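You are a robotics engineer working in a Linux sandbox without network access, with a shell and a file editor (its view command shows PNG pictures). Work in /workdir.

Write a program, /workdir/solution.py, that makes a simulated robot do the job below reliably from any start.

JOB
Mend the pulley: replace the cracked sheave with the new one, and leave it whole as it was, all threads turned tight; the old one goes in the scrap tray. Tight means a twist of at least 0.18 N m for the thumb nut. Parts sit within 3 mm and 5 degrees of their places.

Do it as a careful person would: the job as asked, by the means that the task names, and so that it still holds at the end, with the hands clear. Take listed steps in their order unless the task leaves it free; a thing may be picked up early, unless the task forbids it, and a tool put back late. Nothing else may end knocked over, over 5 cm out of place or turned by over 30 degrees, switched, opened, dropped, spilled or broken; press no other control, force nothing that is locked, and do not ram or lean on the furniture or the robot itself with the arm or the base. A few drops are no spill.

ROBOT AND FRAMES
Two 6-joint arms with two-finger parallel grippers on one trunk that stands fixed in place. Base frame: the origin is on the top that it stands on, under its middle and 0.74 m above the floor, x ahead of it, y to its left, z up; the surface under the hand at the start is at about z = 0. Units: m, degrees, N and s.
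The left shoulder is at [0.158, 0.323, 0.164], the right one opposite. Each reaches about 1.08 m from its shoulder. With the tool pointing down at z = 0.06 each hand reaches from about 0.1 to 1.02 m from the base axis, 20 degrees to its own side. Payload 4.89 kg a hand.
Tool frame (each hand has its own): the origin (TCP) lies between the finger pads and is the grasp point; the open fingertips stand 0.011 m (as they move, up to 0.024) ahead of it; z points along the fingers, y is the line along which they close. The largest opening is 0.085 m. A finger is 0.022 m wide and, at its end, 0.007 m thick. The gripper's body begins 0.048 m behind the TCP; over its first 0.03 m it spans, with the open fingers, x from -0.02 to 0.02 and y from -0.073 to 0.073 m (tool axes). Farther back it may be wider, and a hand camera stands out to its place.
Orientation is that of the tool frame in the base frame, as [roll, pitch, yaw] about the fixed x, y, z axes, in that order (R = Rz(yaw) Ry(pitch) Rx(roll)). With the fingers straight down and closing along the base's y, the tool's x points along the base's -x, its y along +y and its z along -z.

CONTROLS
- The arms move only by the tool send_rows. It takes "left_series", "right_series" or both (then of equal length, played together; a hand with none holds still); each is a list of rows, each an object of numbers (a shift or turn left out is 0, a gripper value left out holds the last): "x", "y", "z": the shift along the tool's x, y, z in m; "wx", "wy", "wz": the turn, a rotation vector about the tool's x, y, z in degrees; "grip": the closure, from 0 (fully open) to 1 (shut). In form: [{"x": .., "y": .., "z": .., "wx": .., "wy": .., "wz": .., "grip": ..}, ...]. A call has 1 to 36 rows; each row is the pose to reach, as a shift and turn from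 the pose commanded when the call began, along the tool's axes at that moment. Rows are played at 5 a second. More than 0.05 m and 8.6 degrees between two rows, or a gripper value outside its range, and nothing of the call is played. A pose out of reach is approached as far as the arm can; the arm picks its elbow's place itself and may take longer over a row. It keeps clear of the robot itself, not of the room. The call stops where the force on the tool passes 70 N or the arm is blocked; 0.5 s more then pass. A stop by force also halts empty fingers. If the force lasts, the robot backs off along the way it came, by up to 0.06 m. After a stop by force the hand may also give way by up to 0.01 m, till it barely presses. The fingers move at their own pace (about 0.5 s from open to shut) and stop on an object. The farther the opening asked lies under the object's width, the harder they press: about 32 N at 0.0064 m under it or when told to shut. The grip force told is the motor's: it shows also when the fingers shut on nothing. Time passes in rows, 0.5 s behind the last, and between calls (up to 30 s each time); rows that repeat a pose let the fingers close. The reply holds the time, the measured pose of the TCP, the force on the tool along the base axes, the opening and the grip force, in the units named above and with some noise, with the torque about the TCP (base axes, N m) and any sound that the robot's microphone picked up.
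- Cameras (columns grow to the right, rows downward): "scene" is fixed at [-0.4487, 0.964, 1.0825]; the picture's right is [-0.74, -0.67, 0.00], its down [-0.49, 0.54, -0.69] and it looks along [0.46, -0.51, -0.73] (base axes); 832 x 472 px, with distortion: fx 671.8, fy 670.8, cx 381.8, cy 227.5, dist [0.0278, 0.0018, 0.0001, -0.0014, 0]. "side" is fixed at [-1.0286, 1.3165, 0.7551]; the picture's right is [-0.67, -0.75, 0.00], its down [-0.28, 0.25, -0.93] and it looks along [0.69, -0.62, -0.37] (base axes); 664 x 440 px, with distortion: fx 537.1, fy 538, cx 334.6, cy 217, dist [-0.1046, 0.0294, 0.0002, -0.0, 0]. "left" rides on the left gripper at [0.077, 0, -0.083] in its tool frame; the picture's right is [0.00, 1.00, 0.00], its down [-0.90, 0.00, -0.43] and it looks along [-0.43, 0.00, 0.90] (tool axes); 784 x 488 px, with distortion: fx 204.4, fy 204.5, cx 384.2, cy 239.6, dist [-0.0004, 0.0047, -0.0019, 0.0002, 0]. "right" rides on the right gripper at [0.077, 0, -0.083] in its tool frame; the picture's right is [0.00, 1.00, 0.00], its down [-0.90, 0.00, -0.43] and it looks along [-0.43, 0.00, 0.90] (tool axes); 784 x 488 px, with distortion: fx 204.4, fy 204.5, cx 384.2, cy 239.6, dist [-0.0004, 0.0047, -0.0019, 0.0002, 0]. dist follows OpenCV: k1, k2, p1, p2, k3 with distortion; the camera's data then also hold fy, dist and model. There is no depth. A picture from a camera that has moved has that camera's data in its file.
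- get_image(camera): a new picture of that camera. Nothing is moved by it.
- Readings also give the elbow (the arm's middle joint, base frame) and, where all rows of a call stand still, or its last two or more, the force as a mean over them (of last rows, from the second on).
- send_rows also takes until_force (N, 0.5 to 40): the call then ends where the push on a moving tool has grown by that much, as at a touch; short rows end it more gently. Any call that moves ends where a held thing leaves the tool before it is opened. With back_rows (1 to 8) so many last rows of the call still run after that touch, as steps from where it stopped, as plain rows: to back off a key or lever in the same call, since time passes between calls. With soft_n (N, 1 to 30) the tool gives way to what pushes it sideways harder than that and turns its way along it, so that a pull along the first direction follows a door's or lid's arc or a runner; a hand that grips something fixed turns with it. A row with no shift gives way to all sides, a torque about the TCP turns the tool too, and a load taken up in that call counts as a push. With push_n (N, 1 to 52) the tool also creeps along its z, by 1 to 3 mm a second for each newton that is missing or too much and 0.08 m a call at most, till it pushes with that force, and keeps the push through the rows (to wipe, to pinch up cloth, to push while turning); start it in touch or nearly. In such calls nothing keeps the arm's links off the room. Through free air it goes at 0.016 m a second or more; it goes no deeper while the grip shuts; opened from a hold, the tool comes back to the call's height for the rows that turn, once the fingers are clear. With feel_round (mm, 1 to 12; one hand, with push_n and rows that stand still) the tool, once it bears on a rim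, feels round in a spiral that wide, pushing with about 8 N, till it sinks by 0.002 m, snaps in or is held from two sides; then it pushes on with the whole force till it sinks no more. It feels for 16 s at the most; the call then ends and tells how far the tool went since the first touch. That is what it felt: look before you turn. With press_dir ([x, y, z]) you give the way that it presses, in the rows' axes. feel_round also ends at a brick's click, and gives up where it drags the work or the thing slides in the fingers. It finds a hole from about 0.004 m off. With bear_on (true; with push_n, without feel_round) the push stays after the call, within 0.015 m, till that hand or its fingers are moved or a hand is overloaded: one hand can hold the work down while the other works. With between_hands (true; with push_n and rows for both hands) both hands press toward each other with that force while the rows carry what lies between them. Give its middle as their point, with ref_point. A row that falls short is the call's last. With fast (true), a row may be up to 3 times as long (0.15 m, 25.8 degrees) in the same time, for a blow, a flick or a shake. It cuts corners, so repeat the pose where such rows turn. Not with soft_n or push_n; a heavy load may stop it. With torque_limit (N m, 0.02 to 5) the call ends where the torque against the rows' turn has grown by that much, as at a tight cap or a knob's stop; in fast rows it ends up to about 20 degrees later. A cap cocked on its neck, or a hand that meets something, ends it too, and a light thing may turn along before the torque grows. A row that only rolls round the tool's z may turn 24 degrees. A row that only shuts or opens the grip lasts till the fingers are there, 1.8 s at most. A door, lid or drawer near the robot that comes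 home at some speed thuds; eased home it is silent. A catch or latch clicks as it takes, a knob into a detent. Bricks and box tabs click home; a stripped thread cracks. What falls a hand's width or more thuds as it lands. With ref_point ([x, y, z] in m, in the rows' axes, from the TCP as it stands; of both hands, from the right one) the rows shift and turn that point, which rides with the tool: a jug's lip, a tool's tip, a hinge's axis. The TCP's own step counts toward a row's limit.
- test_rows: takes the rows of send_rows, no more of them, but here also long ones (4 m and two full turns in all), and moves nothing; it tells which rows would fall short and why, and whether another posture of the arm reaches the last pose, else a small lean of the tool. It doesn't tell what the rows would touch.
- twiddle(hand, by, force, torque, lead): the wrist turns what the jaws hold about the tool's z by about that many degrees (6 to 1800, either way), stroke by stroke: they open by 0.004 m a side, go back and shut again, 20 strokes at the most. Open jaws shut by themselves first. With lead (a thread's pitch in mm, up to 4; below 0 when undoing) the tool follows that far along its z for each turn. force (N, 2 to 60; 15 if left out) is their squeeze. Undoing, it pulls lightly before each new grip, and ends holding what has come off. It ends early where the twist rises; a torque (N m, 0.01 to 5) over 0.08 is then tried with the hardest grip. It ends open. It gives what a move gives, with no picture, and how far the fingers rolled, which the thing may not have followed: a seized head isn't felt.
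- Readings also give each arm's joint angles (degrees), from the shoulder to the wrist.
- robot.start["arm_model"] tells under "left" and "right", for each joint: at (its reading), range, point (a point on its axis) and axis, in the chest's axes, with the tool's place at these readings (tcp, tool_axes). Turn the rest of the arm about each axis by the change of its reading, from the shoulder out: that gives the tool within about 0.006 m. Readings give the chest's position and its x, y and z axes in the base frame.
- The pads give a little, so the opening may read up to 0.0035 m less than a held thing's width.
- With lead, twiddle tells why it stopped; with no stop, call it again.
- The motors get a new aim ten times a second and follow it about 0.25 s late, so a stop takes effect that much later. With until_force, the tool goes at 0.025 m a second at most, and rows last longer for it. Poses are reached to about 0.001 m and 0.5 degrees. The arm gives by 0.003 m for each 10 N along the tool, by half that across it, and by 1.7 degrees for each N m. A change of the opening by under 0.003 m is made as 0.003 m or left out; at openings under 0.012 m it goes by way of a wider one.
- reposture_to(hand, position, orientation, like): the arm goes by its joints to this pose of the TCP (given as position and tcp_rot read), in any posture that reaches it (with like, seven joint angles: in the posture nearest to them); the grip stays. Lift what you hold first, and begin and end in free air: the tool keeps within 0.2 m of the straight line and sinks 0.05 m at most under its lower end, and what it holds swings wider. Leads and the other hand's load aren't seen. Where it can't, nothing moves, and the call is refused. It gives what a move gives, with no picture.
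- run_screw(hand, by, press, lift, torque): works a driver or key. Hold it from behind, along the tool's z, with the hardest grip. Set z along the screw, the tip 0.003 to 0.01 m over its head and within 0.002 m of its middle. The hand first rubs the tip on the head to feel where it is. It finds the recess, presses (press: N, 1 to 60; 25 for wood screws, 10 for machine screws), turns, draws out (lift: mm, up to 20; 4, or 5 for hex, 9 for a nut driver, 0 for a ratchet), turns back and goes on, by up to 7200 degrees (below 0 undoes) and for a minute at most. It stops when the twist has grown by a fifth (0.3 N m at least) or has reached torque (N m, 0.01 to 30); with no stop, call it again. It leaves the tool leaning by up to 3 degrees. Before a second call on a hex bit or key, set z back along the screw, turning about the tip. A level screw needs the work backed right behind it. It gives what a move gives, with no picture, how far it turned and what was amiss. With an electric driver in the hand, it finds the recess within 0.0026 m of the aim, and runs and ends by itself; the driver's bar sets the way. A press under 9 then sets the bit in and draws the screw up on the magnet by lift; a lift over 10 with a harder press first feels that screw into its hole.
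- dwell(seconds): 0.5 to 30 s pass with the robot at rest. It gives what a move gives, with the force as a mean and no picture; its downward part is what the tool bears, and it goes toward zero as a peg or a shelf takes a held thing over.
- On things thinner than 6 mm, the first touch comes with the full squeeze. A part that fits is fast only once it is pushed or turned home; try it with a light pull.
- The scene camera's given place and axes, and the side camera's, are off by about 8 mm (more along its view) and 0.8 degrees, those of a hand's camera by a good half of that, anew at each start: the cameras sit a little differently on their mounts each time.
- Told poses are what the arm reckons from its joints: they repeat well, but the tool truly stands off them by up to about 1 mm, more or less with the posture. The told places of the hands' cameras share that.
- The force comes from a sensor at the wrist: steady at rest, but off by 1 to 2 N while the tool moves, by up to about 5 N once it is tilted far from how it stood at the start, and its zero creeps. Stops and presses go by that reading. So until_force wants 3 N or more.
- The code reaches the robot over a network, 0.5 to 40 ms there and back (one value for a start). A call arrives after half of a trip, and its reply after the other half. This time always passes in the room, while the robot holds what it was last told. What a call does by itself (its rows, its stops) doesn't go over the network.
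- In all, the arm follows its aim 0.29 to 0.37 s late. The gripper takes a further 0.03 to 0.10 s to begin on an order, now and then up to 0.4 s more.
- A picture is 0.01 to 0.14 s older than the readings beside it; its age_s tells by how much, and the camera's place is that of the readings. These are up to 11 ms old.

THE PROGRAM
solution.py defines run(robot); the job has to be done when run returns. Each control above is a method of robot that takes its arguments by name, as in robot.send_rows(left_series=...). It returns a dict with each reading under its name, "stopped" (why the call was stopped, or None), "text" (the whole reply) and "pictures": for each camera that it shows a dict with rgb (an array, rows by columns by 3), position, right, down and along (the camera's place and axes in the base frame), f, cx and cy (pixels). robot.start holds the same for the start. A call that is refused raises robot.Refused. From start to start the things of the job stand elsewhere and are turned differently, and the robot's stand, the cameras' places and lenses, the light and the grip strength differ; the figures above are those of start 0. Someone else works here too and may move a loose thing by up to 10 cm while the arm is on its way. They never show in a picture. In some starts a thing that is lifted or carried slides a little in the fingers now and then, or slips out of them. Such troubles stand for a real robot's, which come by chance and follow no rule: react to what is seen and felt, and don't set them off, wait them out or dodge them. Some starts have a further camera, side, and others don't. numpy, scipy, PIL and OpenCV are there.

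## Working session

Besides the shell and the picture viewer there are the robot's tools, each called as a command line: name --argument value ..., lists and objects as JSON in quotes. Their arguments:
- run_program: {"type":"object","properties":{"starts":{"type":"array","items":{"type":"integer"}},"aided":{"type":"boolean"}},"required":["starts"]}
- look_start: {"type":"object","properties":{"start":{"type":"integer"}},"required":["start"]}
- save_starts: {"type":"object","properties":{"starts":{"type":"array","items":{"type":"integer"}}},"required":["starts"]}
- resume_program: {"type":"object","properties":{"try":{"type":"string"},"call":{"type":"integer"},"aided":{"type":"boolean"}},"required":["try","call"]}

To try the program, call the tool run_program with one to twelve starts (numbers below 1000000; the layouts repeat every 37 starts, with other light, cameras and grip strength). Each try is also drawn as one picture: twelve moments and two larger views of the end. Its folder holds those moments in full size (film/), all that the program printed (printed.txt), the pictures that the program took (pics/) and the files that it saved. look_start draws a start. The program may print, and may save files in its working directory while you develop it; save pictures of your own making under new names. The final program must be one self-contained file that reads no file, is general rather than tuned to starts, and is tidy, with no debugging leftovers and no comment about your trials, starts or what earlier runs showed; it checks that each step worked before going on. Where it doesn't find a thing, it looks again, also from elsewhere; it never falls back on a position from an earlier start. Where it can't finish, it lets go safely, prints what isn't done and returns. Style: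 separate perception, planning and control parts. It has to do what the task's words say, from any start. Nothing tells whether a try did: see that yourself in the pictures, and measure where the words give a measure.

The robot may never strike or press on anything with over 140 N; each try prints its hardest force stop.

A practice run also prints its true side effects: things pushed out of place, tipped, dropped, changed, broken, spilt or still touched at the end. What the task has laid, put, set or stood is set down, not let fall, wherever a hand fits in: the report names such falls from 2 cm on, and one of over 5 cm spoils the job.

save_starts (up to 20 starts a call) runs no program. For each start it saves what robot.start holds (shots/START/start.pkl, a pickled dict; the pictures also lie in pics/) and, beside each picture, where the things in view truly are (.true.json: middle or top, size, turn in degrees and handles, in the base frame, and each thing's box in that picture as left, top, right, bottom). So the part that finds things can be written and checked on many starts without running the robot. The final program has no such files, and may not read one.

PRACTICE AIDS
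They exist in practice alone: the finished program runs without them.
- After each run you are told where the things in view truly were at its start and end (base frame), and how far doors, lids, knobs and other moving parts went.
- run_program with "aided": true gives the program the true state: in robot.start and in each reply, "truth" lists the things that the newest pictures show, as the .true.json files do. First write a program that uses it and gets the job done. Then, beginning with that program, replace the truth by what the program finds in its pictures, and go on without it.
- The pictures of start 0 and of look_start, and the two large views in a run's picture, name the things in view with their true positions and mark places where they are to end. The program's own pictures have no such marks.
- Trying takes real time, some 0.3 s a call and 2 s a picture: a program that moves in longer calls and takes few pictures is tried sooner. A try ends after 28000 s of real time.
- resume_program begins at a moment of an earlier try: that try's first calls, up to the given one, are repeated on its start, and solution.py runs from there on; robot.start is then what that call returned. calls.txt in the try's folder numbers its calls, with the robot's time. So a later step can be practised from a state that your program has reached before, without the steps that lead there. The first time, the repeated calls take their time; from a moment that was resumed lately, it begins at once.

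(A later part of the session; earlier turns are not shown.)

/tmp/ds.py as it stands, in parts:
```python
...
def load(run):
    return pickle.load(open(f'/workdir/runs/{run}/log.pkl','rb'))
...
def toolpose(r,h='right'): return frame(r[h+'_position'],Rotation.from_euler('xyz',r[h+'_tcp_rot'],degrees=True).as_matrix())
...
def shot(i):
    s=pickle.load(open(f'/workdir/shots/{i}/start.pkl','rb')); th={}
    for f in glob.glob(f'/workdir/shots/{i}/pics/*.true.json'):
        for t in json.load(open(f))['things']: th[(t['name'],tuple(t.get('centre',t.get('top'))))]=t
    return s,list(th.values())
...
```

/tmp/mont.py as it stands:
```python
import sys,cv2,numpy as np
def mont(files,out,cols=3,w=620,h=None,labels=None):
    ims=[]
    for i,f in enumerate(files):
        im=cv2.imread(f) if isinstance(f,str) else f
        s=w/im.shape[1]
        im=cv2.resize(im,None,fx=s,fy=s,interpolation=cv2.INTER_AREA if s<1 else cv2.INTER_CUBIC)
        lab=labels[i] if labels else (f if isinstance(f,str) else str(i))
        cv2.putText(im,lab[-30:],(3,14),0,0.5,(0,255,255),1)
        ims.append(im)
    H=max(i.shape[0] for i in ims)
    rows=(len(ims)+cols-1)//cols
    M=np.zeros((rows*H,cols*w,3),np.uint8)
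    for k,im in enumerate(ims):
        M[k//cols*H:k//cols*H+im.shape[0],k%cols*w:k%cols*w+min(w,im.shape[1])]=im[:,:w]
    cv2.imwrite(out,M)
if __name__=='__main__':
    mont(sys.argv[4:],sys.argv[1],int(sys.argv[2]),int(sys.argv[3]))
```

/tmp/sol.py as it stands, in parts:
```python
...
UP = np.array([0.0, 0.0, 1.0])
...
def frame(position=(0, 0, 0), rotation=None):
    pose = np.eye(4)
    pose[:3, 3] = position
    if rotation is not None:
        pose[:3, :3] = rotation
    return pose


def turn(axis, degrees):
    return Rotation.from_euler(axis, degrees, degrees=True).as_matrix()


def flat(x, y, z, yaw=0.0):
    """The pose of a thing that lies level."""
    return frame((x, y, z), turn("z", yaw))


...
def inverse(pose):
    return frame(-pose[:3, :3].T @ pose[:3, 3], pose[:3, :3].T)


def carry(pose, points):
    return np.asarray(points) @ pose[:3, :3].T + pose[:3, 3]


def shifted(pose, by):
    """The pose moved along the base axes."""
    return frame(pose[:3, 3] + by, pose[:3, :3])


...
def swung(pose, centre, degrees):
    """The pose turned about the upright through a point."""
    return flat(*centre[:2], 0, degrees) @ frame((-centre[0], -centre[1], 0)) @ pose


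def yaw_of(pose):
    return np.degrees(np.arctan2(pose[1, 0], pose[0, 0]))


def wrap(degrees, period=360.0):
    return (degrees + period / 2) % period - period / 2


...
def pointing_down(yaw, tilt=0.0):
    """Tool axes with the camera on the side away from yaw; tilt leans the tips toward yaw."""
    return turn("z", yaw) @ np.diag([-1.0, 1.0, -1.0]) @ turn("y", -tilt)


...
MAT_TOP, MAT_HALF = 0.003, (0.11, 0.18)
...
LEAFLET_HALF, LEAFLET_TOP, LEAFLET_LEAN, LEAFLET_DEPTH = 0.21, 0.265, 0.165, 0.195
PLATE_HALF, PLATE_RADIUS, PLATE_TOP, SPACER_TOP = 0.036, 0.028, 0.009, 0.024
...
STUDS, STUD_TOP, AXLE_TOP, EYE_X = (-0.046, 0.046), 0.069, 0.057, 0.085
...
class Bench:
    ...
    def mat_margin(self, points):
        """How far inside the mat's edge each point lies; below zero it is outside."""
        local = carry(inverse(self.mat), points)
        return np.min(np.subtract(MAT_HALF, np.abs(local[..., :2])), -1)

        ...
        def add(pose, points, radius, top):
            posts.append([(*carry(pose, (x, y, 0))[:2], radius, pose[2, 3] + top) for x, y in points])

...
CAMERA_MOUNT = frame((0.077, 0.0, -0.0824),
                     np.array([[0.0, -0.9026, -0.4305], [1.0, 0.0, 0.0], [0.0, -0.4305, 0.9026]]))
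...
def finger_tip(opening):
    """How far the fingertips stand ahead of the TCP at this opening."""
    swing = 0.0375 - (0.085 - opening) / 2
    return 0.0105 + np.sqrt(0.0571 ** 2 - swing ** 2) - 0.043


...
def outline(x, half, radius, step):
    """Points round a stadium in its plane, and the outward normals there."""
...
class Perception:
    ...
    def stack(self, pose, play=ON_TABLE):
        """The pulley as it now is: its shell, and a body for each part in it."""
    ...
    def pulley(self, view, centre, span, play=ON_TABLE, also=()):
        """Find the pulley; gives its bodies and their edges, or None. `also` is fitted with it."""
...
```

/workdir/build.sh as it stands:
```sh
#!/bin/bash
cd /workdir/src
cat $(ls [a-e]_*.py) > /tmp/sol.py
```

```bash
cd /workdir; cat > src/c_plan.py <<'E'


# ======================================================================================
# Planning
# ======================================================================================

def beads(start, end, radius, count):
    """Balls along a line, each as x, y, z, radius."""
    points = np.linspace(*np.broadcast_arrays(start, end), count, axis=-2)
    return np.concatenate([points, np.full((*points.shape[:-1], 1), radius)], -1)


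def gap_to_balls(balls, others):
    """For each row of balls its least gap to the others, which may differ from row to row."""
    a, b = balls[..., :3], np.swapaxes(others[..., :3], -1, -2)
    squares = (a * a).sum(-1, keepdims=True) + (b * b).sum(-2, keepdims=True) - 2 * a @ b
    return ((np.sqrt(np.maximum(squares, 0)) - others[..., None, :, 3]).min(-1) - balls[..., 3]).min(-1)


def gap_to_posts(balls, posts):
    """For each row of balls its least gap to upright cylinders (x, y, radius, top)."""
    aside = np.hypot(balls[..., :1] - posts[:, 0], balls[..., 1:2] - posts[:, 1]) - posts[:, 2]
    above = balls[..., 2:3] - posts[:, 3]
    gaps = np.where((aside > 0) & (above > 0), np.hypot(aside, above), np.maximum(aside, above))
    return (gaps.min(-1) - balls[..., 3]).min(-1)


def gripper_balls(opening, load=None, grip=None):
    """The bulk of a gripper, its camera and what it holds, in the tool's frame."""
    tip = finger_tip(opening)
    balls = [(0, 0, -0.09, 0.042), (-0.035, 0, -0.1, 0.028), (0.08, 0, -0.09, 0.026), (0.05, 0, -0.11, 0.025)]
    for side in (-1, 1):
        balls += [(0, side * (0.035 + 0.2 * opening), -0.06, 0.022), (0, side * (opening / 2 + 0.012), tip - 0.045, 0.018)]
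        balls += [(x, side * (opening / 2 + 0.004), tip - back, 0.006) for x in (-0.006, 0.006) for back in (0.006, 0.02)]
    if load is not None:
        rim, _ = outline(0, PLATE_HALF * load.is_plate, load.width / 2 - 0.004, 0.016)
        balls += [(*point, 0.004) for point in carry(grip, rim + 0.004 * UP)]
    return np.array(balls)


Posture = namedtuple("Posture", "tool joints sound trunk forearm wrist")


class Arm:
    """An arm's kinematics and bulk, with how it now stands and what it holds.

    A stance is the TCP's place, x and y of the tool's z axis, and the last joint's angle.
    `grip` is the pose of the held part in the tool's frame.
    """

    UPPER, FORE, OFFSET, LINK, TOOL = 0.425, 0.392, 0.134, 0.1, 0.242
    LOWEST = np.array([-165, -90, 22, -60, 25, -170])
    HIGHEST = np.array([165, 107, 158, 267, 155, 170])

    def __init__(self, name, start):
        self.name, self.side = name, 1 if name == "right" else -1
        self.shoulder = np.add(start["chest position"], start["arm_model"][name]["point"][0])
        aside = (0.3, 0.2) if name == "right" else (-0.03, 0.47)
        self.rest = np.array([*(self.shoulder[:2] + aside), CRUISE, 0, 0, 0])
        self.stance = self.opening = self.load = self.grip = self.other = None

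    def solve(self, stances):
        """The elbow-up posture for each stance."""
        stances = np.atleast_2d(stances)
        z = np.column_stack([stances[:, 3:5], -np.sqrt(1 - (stances[:, 3:5] ** 2).sum(1))])
        centre = stances[:, :3] - self.TOOL * z
        out = centre - self.shoulder
        radius = np.maximum(np.hypot(out[:, 0], out[:, 1]), self.OFFSET)
        heading = np.arctan2(out[:, 1], out[:, 0]) - self.side * np.arcsin(self.OFFSET / radius)
        ahead = np.column_stack([np.cos(heading), np.sin(heading), 0 * heading])
        lateral = self.side * np.cross(UP, ahead)
        link = self.side * np.cross(z, lateral)
        link /= np.linalg.norm(link, axis=1, keepdims=True)
        knee = centre - self.LINK * link
        wrist = knee - self.OFFSET * lateral
        forth, rise = ((wrist - self.shoulder) * ahead).sum(1), wrist[:, 2] - self.shoulder[2]
        bend = np.arccos(np.clip((forth ** 2 + rise ** 2 - self.UPPER ** 2 - self.FORE ** 2)
                                 / (2 * self.UPPER * self.FORE), -1, 1))
        lean = np.arctan2(forth, rise) - np.arctan2(self.FORE * np.sin(bend), self.UPPER + self.FORE * np.cos(bend))
        elbow = self.shoulder + self.UPPER * (np.sin(lean)[:, None] * ahead + np.cos(lean)[:, None] * UP)
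        nod = lean + bend + np.arctan2(link[:, 2], (link * ahead).sum(1))
        joints = np.degrees([self.side * heading, lean, bend, nod, np.arccos((z * lateral).sum(1))]).T
        joints = np.column_stack([wrap(joints[:, 0]), joints[:, 1:], stances[:, 5]])
        sound = (radius > self.OFFSET + 0.03) & np.all((joints >= self.LOWEST) & (joints <= self.HIGHEST), 1)

        roll = np.radians(self.side * stances[:, 5:])
        x = -np.cos(roll) * link - np.sin(roll) * np.cross(z, link)
        tool = np.tile(np.eye(4), (len(stances), 1, 1))
        tool[:, :3] = np.stack([x, np.cross(z, x), z, stances[:, :3]], -1)
        trunk = np.hstack([beads(self.shoulder - 0.1 * UP + 0 * z, self.shoulder + 0.02 * UP, 0.066, 4),
                           beads(self.shoulder + 0.05 * lateral, self.shoulder + 0.155 * lateral, 0.063, 4),
                           beads(self.shoulder + 0.138 * lateral, elbow + 0.138 * lateral, 0.057, 11),
                           beads(elbow + 0.155 * lateral, elbow, 0.065, 4)])
        joints_of_wrist = np.hstack([beads(wrist - 0.015 * lateral, knee, 0.048, 4),
                                     beads(knee - 0.015 * link, centre, 0.048, 4),
                                     beads(centre - 0.015 * z, centre + 0.12 * z, 0.045, 5)])
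        return Posture(tool, joints, sound, trunk, beads(elbow, wrist, 0.046, 11), joints_of_wrist)

    def stances(self, poses):
        poses = np.reshape(poses, (-1, 4, 4))
        stances = np.column_stack([poses[:, :3, 3], poses[:, :2, 2], np.zeros(len(poses))])
        unrolled = self.solve(stances).tool
        x, y = ((poses[:, :3, 0] * unrolled[:, :3, axis]).sum(1) for axis in (0, 1))
        stances[:, 5] = self.side * np.degrees(np.arctan2(y, x))
        return stances

    def pose(self, stance):
        return self.solve(stance).tool[0]

    def gripper(self, opening=None):
        return gripper_balls(self.opening if opening is None else opening, self.load, self.grip)

    @staticmethod
    def placed(posture, balls):
        """Balls given in the tool's frame, in the base frame."""
        centres = balls[:, :3] @ np.swapaxes(posture.tool[:, :3, :3], 1, 2) + posture.tool[:, None, :3, 3]
        return np.concatenate([centres, np.broadcast_to(balls[:, 3:], (*centres.shape[:2], 1))], -1)

    def bulk(self, stance, gripper):
        posture = self.solve(stance)
        return np.hstack([posture.trunk, posture.forearm, posture.wrist, self.placed(posture, gripper)])[0]

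    def steps(self, start, end, length, degrees):
        """Stances from start (left out) to end, so close that no step is longer or turns more."""
        shares = np.linspace(0, 1, 41)
        posture = self.solve(start + shares[:, None] * (end - start))
        turns = Rotation.from_matrix(posture.tool[:, :3, :3])
        efforts = np.max([np.full(40, np.linalg.norm(end[:3] - start[:3]) / 40 / length),
                          np.degrees((turns[:-1].inv() * turns[1:]).magnitude()) / degrees,
                          np.abs(wrap(np.diff(posture.joints, axis=0))).max(1) / degrees], 0)
        total = np.append(0, np.cumsum(efforts + 1e-9))
        shares = np.interp(np.linspace(0, total[-1], int(total[-1]) + 2)[1:], total, shares)
        return start + shares[:, None] * (end - start)


def effort(a, b):
    """A measure of the way between stances, in metres."""
    change = np.subtract(a, b)
    return (np.linalg.norm(change[..., :3], axis=-1) + 0.15 * np.linalg.norm(change[..., 3:5], axis=-1)
            + 0.0003 * np.abs(change[..., 5]))


def grip_on(part, yaw, tilt=0.0, along=0.0):
    """The part's pose in the tool's frame when the pads hold it by its rim, just over its foot."""
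    axes = pointing_down(yaw, tilt)
    lowest = (0.002 if part.shape == "nut" else 0.0015) + 0.011 * abs(axes[2, 0])
    middle = max(lowest + 0.002, min(part.height, PLATE_TOP))
    reach = finger_tip(part.width) + (middle - lowest) / axes[2, 2]
    return inverse(frame((along, 0, middle) - reach * axes[:, 2], axes))


def wide_for(part):
    """The opening with which the fingers pass round a part."""
    return part.width + 0.018


CRUISE = LEAFLET_TOP + 0.075  # a TCP this high passes over all that stands on the table
OVER_PINS = MAT_TOP + STUD_TOP + 0.021  # what is this high passes over the pulley
ROOM, NEAR = 0.008, 0.003  # the gaps kept on the way and at work
SWEEP = 66  # how far a hand turns a nut in one stroke while the other hand holds the pulley

# The camera stand between the arms, as posts and as balls.
STAND_POSTS = np.array([(0, 0, 0.052, 0.047), (0.058, -0.013, 0.016, 0.112), (0.058, 0.013, 0.016, 0.112),
                        *((x, 0, 0.028, 0.112) for x in np.linspace(-0.1, 0.04, 6))])
STAND_BALLS = beads((0, 0, 0.11), (-0.17, 0, 0.82), 0.023, 30)


class Planner:
    """Chooses poses and ways that keep the arms off the room, the things and each other."""

    def __init__(self, bench, arms, cameras):
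        self.bench, (self.left, self.right) = bench, arms
        self.left.other, self.right.other = self.right, self.left
        self.fixed_balls = np.vstack([STAND_BALLS, *((*place, 0.08) for place in cameras)])
        self.fixed_posts = np.vstack([STAND_POSTS, *((*arm.shoulder[:2], 0.077, 0.03) for arm in arms)])
        # The room is known to be free as far ahead as the arms stood at the start.
        self.front = max((balls[:, 0] + balls[:, 3]).max() for balls in (a.bulk(a.stance, a.gripper()) for a in arms))
        self.flank = self.right.shoulder[1] - 0.17
        self.random = np.random.default_rng(0)

    # ---- Clearance -------------------------------------------------------------------

    def gap_to_leaflet(self, balls):
        x, y, z = np.moveaxis(carry(inverse(self.bench.leaflet), balls[..., :3]), -1, 0)
        face = (z * LEAFLET_LEAN - x * LEAFLET_TOP) / np.hypot(LEAFLET_LEAN, LEAFLET_TOP)
        sides = np.stack([face, z - LEAFLET_TOP, x - LEAFLET_DEPTH, np.abs(y) - LEAFLET_HALF])
        return (sides.max(0) - balls[..., 3]).min(1) - 0.01

    def clearance(self, arm, stances, gripper, without=(), beside=None):
        """The least gap at each stance; `beside` is the other arm's bulk, if not as it stands."""
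        posture = arm.solve(stances)
        hand = arm.placed(posture, gripper)
        whole = np.hstack([posture.trunk[:, 4:], posture.forearm, posture.wrist, hand])
        if beside is None:
            beside = arm.other.bulk(arm.other.stance, arm.other.gripper())
        gaps = [gap_to_balls(whole, np.vstack([self.fixed_balls, beside])) - 0.005,
                gap_to_balls(np.hstack([posture.wrist[:, 4:], hand]), posture.trunk) - 0.005,
                gap_to_balls(hand, posture.forearm),
                gap_to_posts(np.hstack([posture.wrist, hand]), np.vstack([self.fixed_posts, self.bench.posts(without)])),
                (whole[..., 1] - whole[..., 3]).min(1) - self.flank]
        if self.bench.leaflet is None:
            gaps.append((hand[..., 2] - hand[..., 3]).min(1) - LEAFLET_TOP - 0.02)
        else:
            gaps.append(self.gap_to_leaflet(whole))
            front = max(self.front + 0.02, self.bench.leaflet[0, 3] + LEAFLET_DEPTH)
            gaps.append(front - (whole[..., 0] + whole[..., 3]).max(1))
        return np.where(posture.sound, np.min(gaps, 0), -1.0)

    def at_rest(self, arm):
        return arm.bulk(arm.rest, gripper_balls(0.085))

    def workable(self, arm, poses, gripper, rise, without, beside=None):
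        """Which tool poses the hand can come down to from `rise` above them."""
        stances = arm.stances(poses)
        good = np.arange(len(stances))
        for share, margin in ((0, NEAR), (1, ROOM), (0.33, NEAR), (0.67, NEAR)):
            if len(good):
                lifted = stances[good] + (0, 0, share * rise, 0, 0, 0)
                good = good[self.clearance(arm, lifted, gripper, without, beside) > margin]
        return np.isin(np.arange(len(stances)), good)

    def easiest(self, arm, poses, gripper, rise, without, costs=0.0, beside=None):
        """The index of the workable tool pose that is soonest reached, or None."""
        order = np.argsort(costs + effort(arm.stances(poses), arm.stance))
        for batch in np.array_split(order, len(order) // 48 + 1):
            good = batch[self.workable(arm, np.asarray(poses)[batch], gripper, rise, without, beside)]
            if len(good):
                return good[0]
        return None

    # ---- Ways ------------------------------------------------------------------------

    def stopovers(self, arm, start, goal):
        """Stances by way of which a detour may lead."""
        stances = []
        for end, far in ((start, goal), (goal, start)):
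            for z in (far[2], end[2] + 0.03, end[2] + 0.07, end[2] + 0.14, CRUISE):
                if z > end[2]:
                    stances += [(*end[:2], z, *end[3:]), (*end[:2], z, 0, 0, end[5]), (*end[:2], z, 0, 0, far[5])]
            for share in (0.33, 0.67):
                between = end + share * (far - end)
                stances += [(*between[:2], z, *between[3:]) for z in (end[2], end[2] + 0.03)]
        outs = np.array([start[:2], goal[:2]]) - arm.shoulder[:2]
        bearings = np.arctan2(outs[:, 1], outs[:, 0])
        for _ in range(90):
            bearing = self.random.uniform(bearings.min() - 0.8, bearings.max() + 0.8)
            place = arm.shoulder[:2] + self.random.uniform(0.26, 0.62) * np.array([np.cos(bearing), np.sin(bearing)])
            stances.append((*place, self.random.uniform(0.06, 0.42), 0, 0, self.random.choice([start[5], goal[5]])))
        return np.array(stances)

    def route(self, arm, goal, gripper):
        """Stances that lead to the goal in clear straight legs."""
        nodes = np.vstack([arm.stance, goal, self.stopovers(arm, arm.stance, goal)])
        room = np.minimum(self.clearance(arm, nodes, gripper), ROOM)
        nodes, room = (a[(room >= ROOM) | (np.arange(len(a)) < 2)] for a in (nodes, room))

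        def clear(a, b):
            """From or to a tight place a leg may be as tight, but no tighter."""
            steps = arm.steps(nodes[a], nodes[b], 0.012, 5)
            least = min(room[a], room[b], ROOM) - 0.0015
            return steps[:, 2].min() > 0.03 and self.clearance(arm, steps, gripper).min() > max(least, -0.05)

        came, queue = {}, [(0.0, 0.0, 0, -1)]
        while queue and room[1] > 0:
            _, cost, node, before = heapq.heappop(queue)
            if node in came or before >= 0 and not clear(before, node):
                continue
            came[node] = before
            if node == 1:
                way = [1]
                while came[way[0]]:
                    way.insert(0, came[way[0]])
                return nodes[way]
            for after in set(range(len(nodes))) - set(came):
                further = cost + effort(nodes[node], nodes[after]) + 0.02
                heapq.heappush(queue, (further + effort(nodes[after], goal), further, after, node))
        return None

    # ---- Looking ---------------------------------------------------------------------

    def viewpoints(self, arm, target, distance, tilts, without=()):
        """Stances from which the hand's camera sees the target from about that far."""
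        ray = turn("y", -17) @ UP
        eye = CAMERA_MOUNT[:3, 3]
        sight = beads(eye + 0.03 * ray, eye + (distance - 0.045) * ray, 0.006, 9)
        axes = [pointing_down(yaw, tilt) for tilt in tilts for yaw in range(0, 360, 15)]
        stances = arm.stances([frame(target - spin @ (eye + distance * ray), spin) for spin in axes])
        gripper = arm.gripper(None if arm.load else 0.085)
        return stances[(self.clearance(arm, stances, gripper) > ROOM)
                       & (self.clearance(arm, stances, np.vstack([gripper, sight]), without) > 0)]

    def viewpoint(self, arm, target, distance, without=()):
        for stretch, tilts in ((1, (0,)), (1, (-15, 15, -30, 30)), (1.35, (0, -15, 15, -30, 30)), (1.8, (0, -20, 20, 35))):
            stances = self.viewpoints(arm, target, stretch * distance, tilts, without)
            if len(stances):
                return stances[np.argmin(effort(stances, arm.stance))]
        return None

    def ring_of_views(self, arm, target, without):
        """Up to four viewpoints, rolled as far from each other as may be."""
        ring = np.zeros((0, 6))
        for distance, tilts in ((0.17, (0,)), (0.22, (0,)), (0.22, (0, -15, 15, -30, 30)), (0.3, (0, -20, 20, -35, 35))):
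            stances = self.viewpoints(arm, target, distance, tilts, without)
            if len(stances) >= 4:
                rolls = np.linspace(max(stances[:, 5].min(), -135), min(stances[:, 5].max(), 135), 4)
                leans = np.linalg.norm(stances[:, 3:5], axis=1)
                ring = stances[[np.argmin(np.abs(stances[:, 5] - roll) + 50 * leans) for roll in rolls]]
                if np.ptp(rolls) > 150:
                    break
        return ring if not len(ring) or abs(ring[0, 5] - arm.stance[5]) < abs(ring[-1, 5] - arm.stance[5]) else ring[::-1]

    # ---- Taking and putting ----------------------------------------------------------

    def rise_for(self, pose, in_pulley):
        """How far over its place a part is clear of what lies round it."""
        return OVER_PINS - pose[2, 3] if in_pulley else 0.045

    def seat_yaws(self, part):
        """The turns of the tool about a part in the pulley at which the fingers miss the studs."""
        offsets = (0,) if part.is_plate else range(0, 180, 15) if part.shape == "nut" else (0, -12, 12, -24, 24)
        return np.array([offset + half for offset in offsets for half in (0, 180)], float)

    def grip(self, arm, part, pose, in_pulley, upright=False, beside=None):
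        """The easiest grip on a part that lies at this pose, or None."""
        if in_pulley:
            choices = [(yaw - yaw_of(inverse(self.bench.pulley) @ pose), 0) for yaw in self.seat_yaws(part)]
        else:
            yaws = (0, 180) if part.is_plate else range(0, 360, 15)
            choices = [(yaw, tilt) for yaw in yaws for tilt in ((0,) if upright else (0, -15, 15, -25, 25, -35, 35))]
        grips = [grip_on(part, *choice) for choice in choices]
        costs = np.array([0.02 * abs(tilt) + 0.003 * abs(wrap(yaw, 180)) * in_pulley for yaw, tilt in choices])
        if upright and part.is_plate and not in_pulley:
            seat = self.bench.pulley @ part.seat
            fits = self.workable(arm, [seat @ inverse(g) for g in grips], gripper_balls(wide_for(part)),
                                 self.rise_for(seat, True), ["pulley"], beside)
            costs += 10.0 * ~fits
        best = self.easiest(arm, [pose @ inverse(g) for g in grips], gripper_balls(wide_for(part)),
                            self.rise_for(pose, in_pulley), ["pulley" if in_pulley else part], costs, beside)
        return None if best is None else grips[best]

    def turned_for(self, arm, pose, yaws, rise, without, opening, costs=0.0):
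        """The pose for the held part, turned so that the tool has the easiest of these yaws."""
        held = yaw_of(arm.grip)
        poses = [pose @ flat(0, 0, 0, yaw + 180 - held) for yaw in yaws]
        best = self.easiest(arm, [p @ inverse(arm.grip) for p in poses], arm.gripper(opening), rise, without, costs)
        return None if best is None else poses[best]

    def parking(self, arm):
        """A free place near the pulley for the held part, where the right hand can take it again."""
        bench, part = self.bench, arm.load
        spots = np.array(list(itertools.product(np.arange(0, 0.6, 0.012), np.arange(-0.42, 0.42, 0.012), [0.0])))
        posts = np.vstack([self.fixed_posts + (0, 0, 0.015, 0), bench.posts()])
        now = yaw_of(arm.pose(arm.stance) @ arm.grip)
        yaws = [now, 90 + 180 * round((now - 90) / 180), 180 * round(now / 180)] if part.is_plate else [now]
        places = []
        for yaw in yaws:
            discs = np.pad(spots, ((0, 0), (0, 1)))[:, None] + np.column_stack(
                [part.discs()[:, :3] @ turn("z", yaw).T, part.discs()[:, 3]])
            margins = bench.mat_margin(discs[..., :3])
            on_mat, off_mat = margins.min(1) > part.width / 2 + 0.006, margins.max(1) < -part.width / 2 - 0.012
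            free = (on_mat | off_mat) & (gap_to_posts(discs, posts) > 0.028) & (self.gap_to_leaflet(discs) > 0.015)
            costs = np.hypot(*(spots[:, :2] - bench.pulley[:2, 3]).T) + 0.03 * off_mat + 0.0003 * abs(yaw - now)
            places += [(cost, x, y, MAT_TOP * on, yaw) for cost, (x, y, _), on in zip(costs[free], spots[free], on_mat[free])]
        for _, *place in sorted(places)[:400]:
            poses = [flat(*place) @ flat(0, 0, 0, yaw) for yaw in ((0,) if part.is_plate else range(0, 360, 30))]
            best = self.easiest(arm, [p @ inverse(arm.grip) for p in poses], arm.gripper(wide_for(part)), 0.045, ())
            if best is not None and self.grip(self.right, part, poses[best], False, True, self.at_rest(self.left)) is not None:
                return poses[best]
        return None

    def side_view(self, arm, over):
        """A tool pose beside `over` from which both the held part and the pulley are seen."""
        poses = [over @ frame((x, y, z)) for z in (0, -0.03) for x, y in ((-0.04, -0.08), (-0.04, 0.08), (-0.11, 0))]
        costs = np.array([0, 0, 0.2, 0.3, 0.3, 0.5])
        best = self.easiest(arm, poses, arm.gripper(), 0.0, (), costs)
        return over if best is None else poses[best]

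    # ---- Turning the nuts ------------------------------------------------------------

    def roll_range(self, nut_pose, beside=None):
        """The widest stretch of the right arm's last joint that is free over a nut."""
        arm, nut, rolls = self.right, self.bench.nuts[0], np.arange(-160, 161, 10)
        stances = np.tile(arm.stances(nut_pose @ inverse(grip_on(nut, 0))), (len(rolls), 1))
        stances[:, 5] = rolls
        free = self.workable(arm, arm.solve(stances).tool, gripper_balls(wide_for(nut)),
                             self.rise_for(nut_pose, True), ["pulley"], beside)
        runs = [[roll for roll, _ in run] for ok, run in itertools.groupby(zip(rolls, free), lambda pair: pair[1]) if ok]
        widest = max(runs, key=len, default=[0])
        return widest[0], widest[-1]

    def two_hands(self, pulley):
        """For each arm a nut and a grip on it, leaning apart, with room for a stroke; or None."""
        nuts = sorted(self.bench.nuts, key=lambda nut: -(pulley @ nut.seat)[1, 3])
        gripper, nobody = gripper_balls(wide_for(nuts[0])), np.array([[0, 0, 9.0, 0]])
        options = []
        for arm, nut in zip((self.left, self.right), nuts):
            seat, inward, found = pulley @ nut.seat, 180 * (nut.seat[0, 3] > 0), []
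            for aside, tilt in itertools.product((0, -20, 20, -40, 40, -60, 60), (14, 20, 8, 26, 3)):
                grip = grip_on(nut, inward + aside, tilt)
                stroke = [seat @ flat(0, 0, 0, a) @ inverse(grip) for a in np.linspace(-SWEEP / 2, SWEEP / 2, 5)]
                if self.workable(arm, stroke, gripper, 0.035, ["pulley"], nobody).all():
                    found.append((abs(aside) + 2 * abs(tilt - 15), nut, grip, stroke))
            options.append(found)
        for pair in sorted(itertools.product(*options), key=lambda pair: pair[0][0] + pair[1][0])[:80]:
            holders = [arm.bulk(arm.stances(option[3][2]), gripper) for arm, option in zip((self.left, self.right), pair)]
            if all(self.workable(arm, option[3], gripper, 0.035, ["pulley"], holder).all()
                   for arm, option, holder in zip((self.left, self.right), pair, holders[::-1])):
                return [option[1:3] for option in pair]
        return None

    # ---- Room to work on the pulley --------------------------------------------------

    def suits(self, pulley):
        """Whether every step of the job can be done with the pulley at this pose."""
        beside, plate = self.at_rest(self.left), self.bench.layers[1]
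        poses = [pulley @ flat(0, 0, PLATE_TOP, yaw) @ inverse(grip_on(plate, 0)) for yaw in (0, 180)]
        return (self.workable(self.right, poses, gripper_balls(wide_for(plate)), OVER_PINS - PLATE_TOP, ["pulley"], beside).any()
                and all(np.ptp(self.roll_range(pulley @ nut.seat, beside)) >= 150 for nut in self.bench.nuts)
                and self.two_hands(pulley) is not None)

    def pulley_grip(self, plate, *poses):
        """A grip on the top plate that the right hand can keep with the pulley at all these poses."""
        grips = [grip_on(plate, yaw, tilt, along) for along in (0, -0.02, 0.02, -0.035, 0.035)
                 for tilt in (0, -15, 15) for yaw in (0, 180)]
        good = np.all([self.workable(self.right, [pose @ plate.seat @ inverse(grip) for grip in grips],
                                     gripper_balls(wide_for(plate)), self.rise_for(pose @ plate.seat, True), ["pulley"])
                       for pose in poses], 0)
        return grips[np.argmax(good)] if good.any() else None

    def work_place(self, plate):
        """The nearest pose on the mat that suits the job and that the pulley can be slid to."""
        bench, line = self.bench, np.arange(-0.15, 0.151, 0.015)
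        posts = np.vstack([self.fixed_posts, bench.posts(["pulley"])])
        spine = [(x, 0, 0) for x in np.linspace(-EYE_X + 0.01, EYE_X - 0.01, 7)]

        def gap(pose):
            return gap_to_posts(np.column_stack([carry(pose, spine), np.full(7, PLATE_RADIUS)]), posts)

        def moved(x, y, yaw):
            return shifted(swung(bench.pulley, bench.pulley[:2, 3], yaw), (x, y, 0))

        moves = sorted(itertools.product(line, line, (0, -15, 15, -30, 30, -45, 45)),
                       key=lambda move: np.hypot(*move[:2]) + 0.001 * abs(move[2]))
        tried = 0
        for move in moves:
            pose = moved(*move)
            way = [moved(*np.multiply(move, share)) for share in (0.25, 0.5, 0.75)]
            if (bench.mat_margin(carry(pose, spine[1:-1])).min() < PLATE_RADIUS or gap(pose) < 0.02
                    or min(map(gap, way)) < min(gap(bench.pulley), 0.01) - 0.001):
                continue
            if self.suits(pose) and self.pulley_grip(plate, bench.pulley, *way, pose) is not None:
                return pose
            if (tried := tried + 1) > 300:
                break
        return None
E
./build.sh; cat > /tmp/tk.py <<'E'
from ds import *
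for i in (0,5,22):
    s,th=shot(i)
    for n in('left','right'):
        a=Arm(n,s); st=a.stances(toolpose(s,n)); p=a.solve(st)
        print(n,p.joints[0],np.delete(s[n+'_joint angles'],2),p.sound,np.abs(p.tool[0]-toolpose(s,n)).max().round(6))
for run in ('009_start4','009_start10','007_start11'):
    L=load(run); s=shot(4)[0]; worst=0
    for tag,r in L:
        if 'right_position' not in r: continue
        for n in('left','right'):
            a=Arm(n,s); p=a.solve(a.stances(toolpose(r,n))); worst=max(worst,np.abs(p.joints[0]-np.delete(r[n+'_joint angles'],2)).max())
    print(run,worst)
E
cd /tmp; python3 tk.py
```

```text
left [-45.369  -9.739  99.381  89.571  89.93  -45.269] [-45.4  -9.8  99.5  89.6  89.9 -45.3] [ True] 0.0
right [40.091  6.61  86.047 92.657 90.    40.191] [40.1  6.6 86.  92.7 90.  40.2] [ True] 0.0
left [-26.615 -22.051 120.768  98.717  90.    -26.615] [-26.6 -22.1 120.8  98.7  90.  -26.6] [ True] 0.0
right [35.891 15.981 80.96  96.941 90.    35.891] [35.9 16.  81.  96.9 90.  35.9] [ True] 0.0
left [ 14.992  -8.316 104.075  95.758  90.     14.992] [ 15.   -8.3 104.1  95.7  90.   15. ] [ True] 0.0
right [  0.635 -22.715 118.9    96.185  90.      0.635] [  0.7 -22.7 118.9  96.2  90.    0.7] [ True] 0.0
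009_start4 0.14213113751662831
009_start10 0.1578627290973138
007_start11 0.14526473801092266
```

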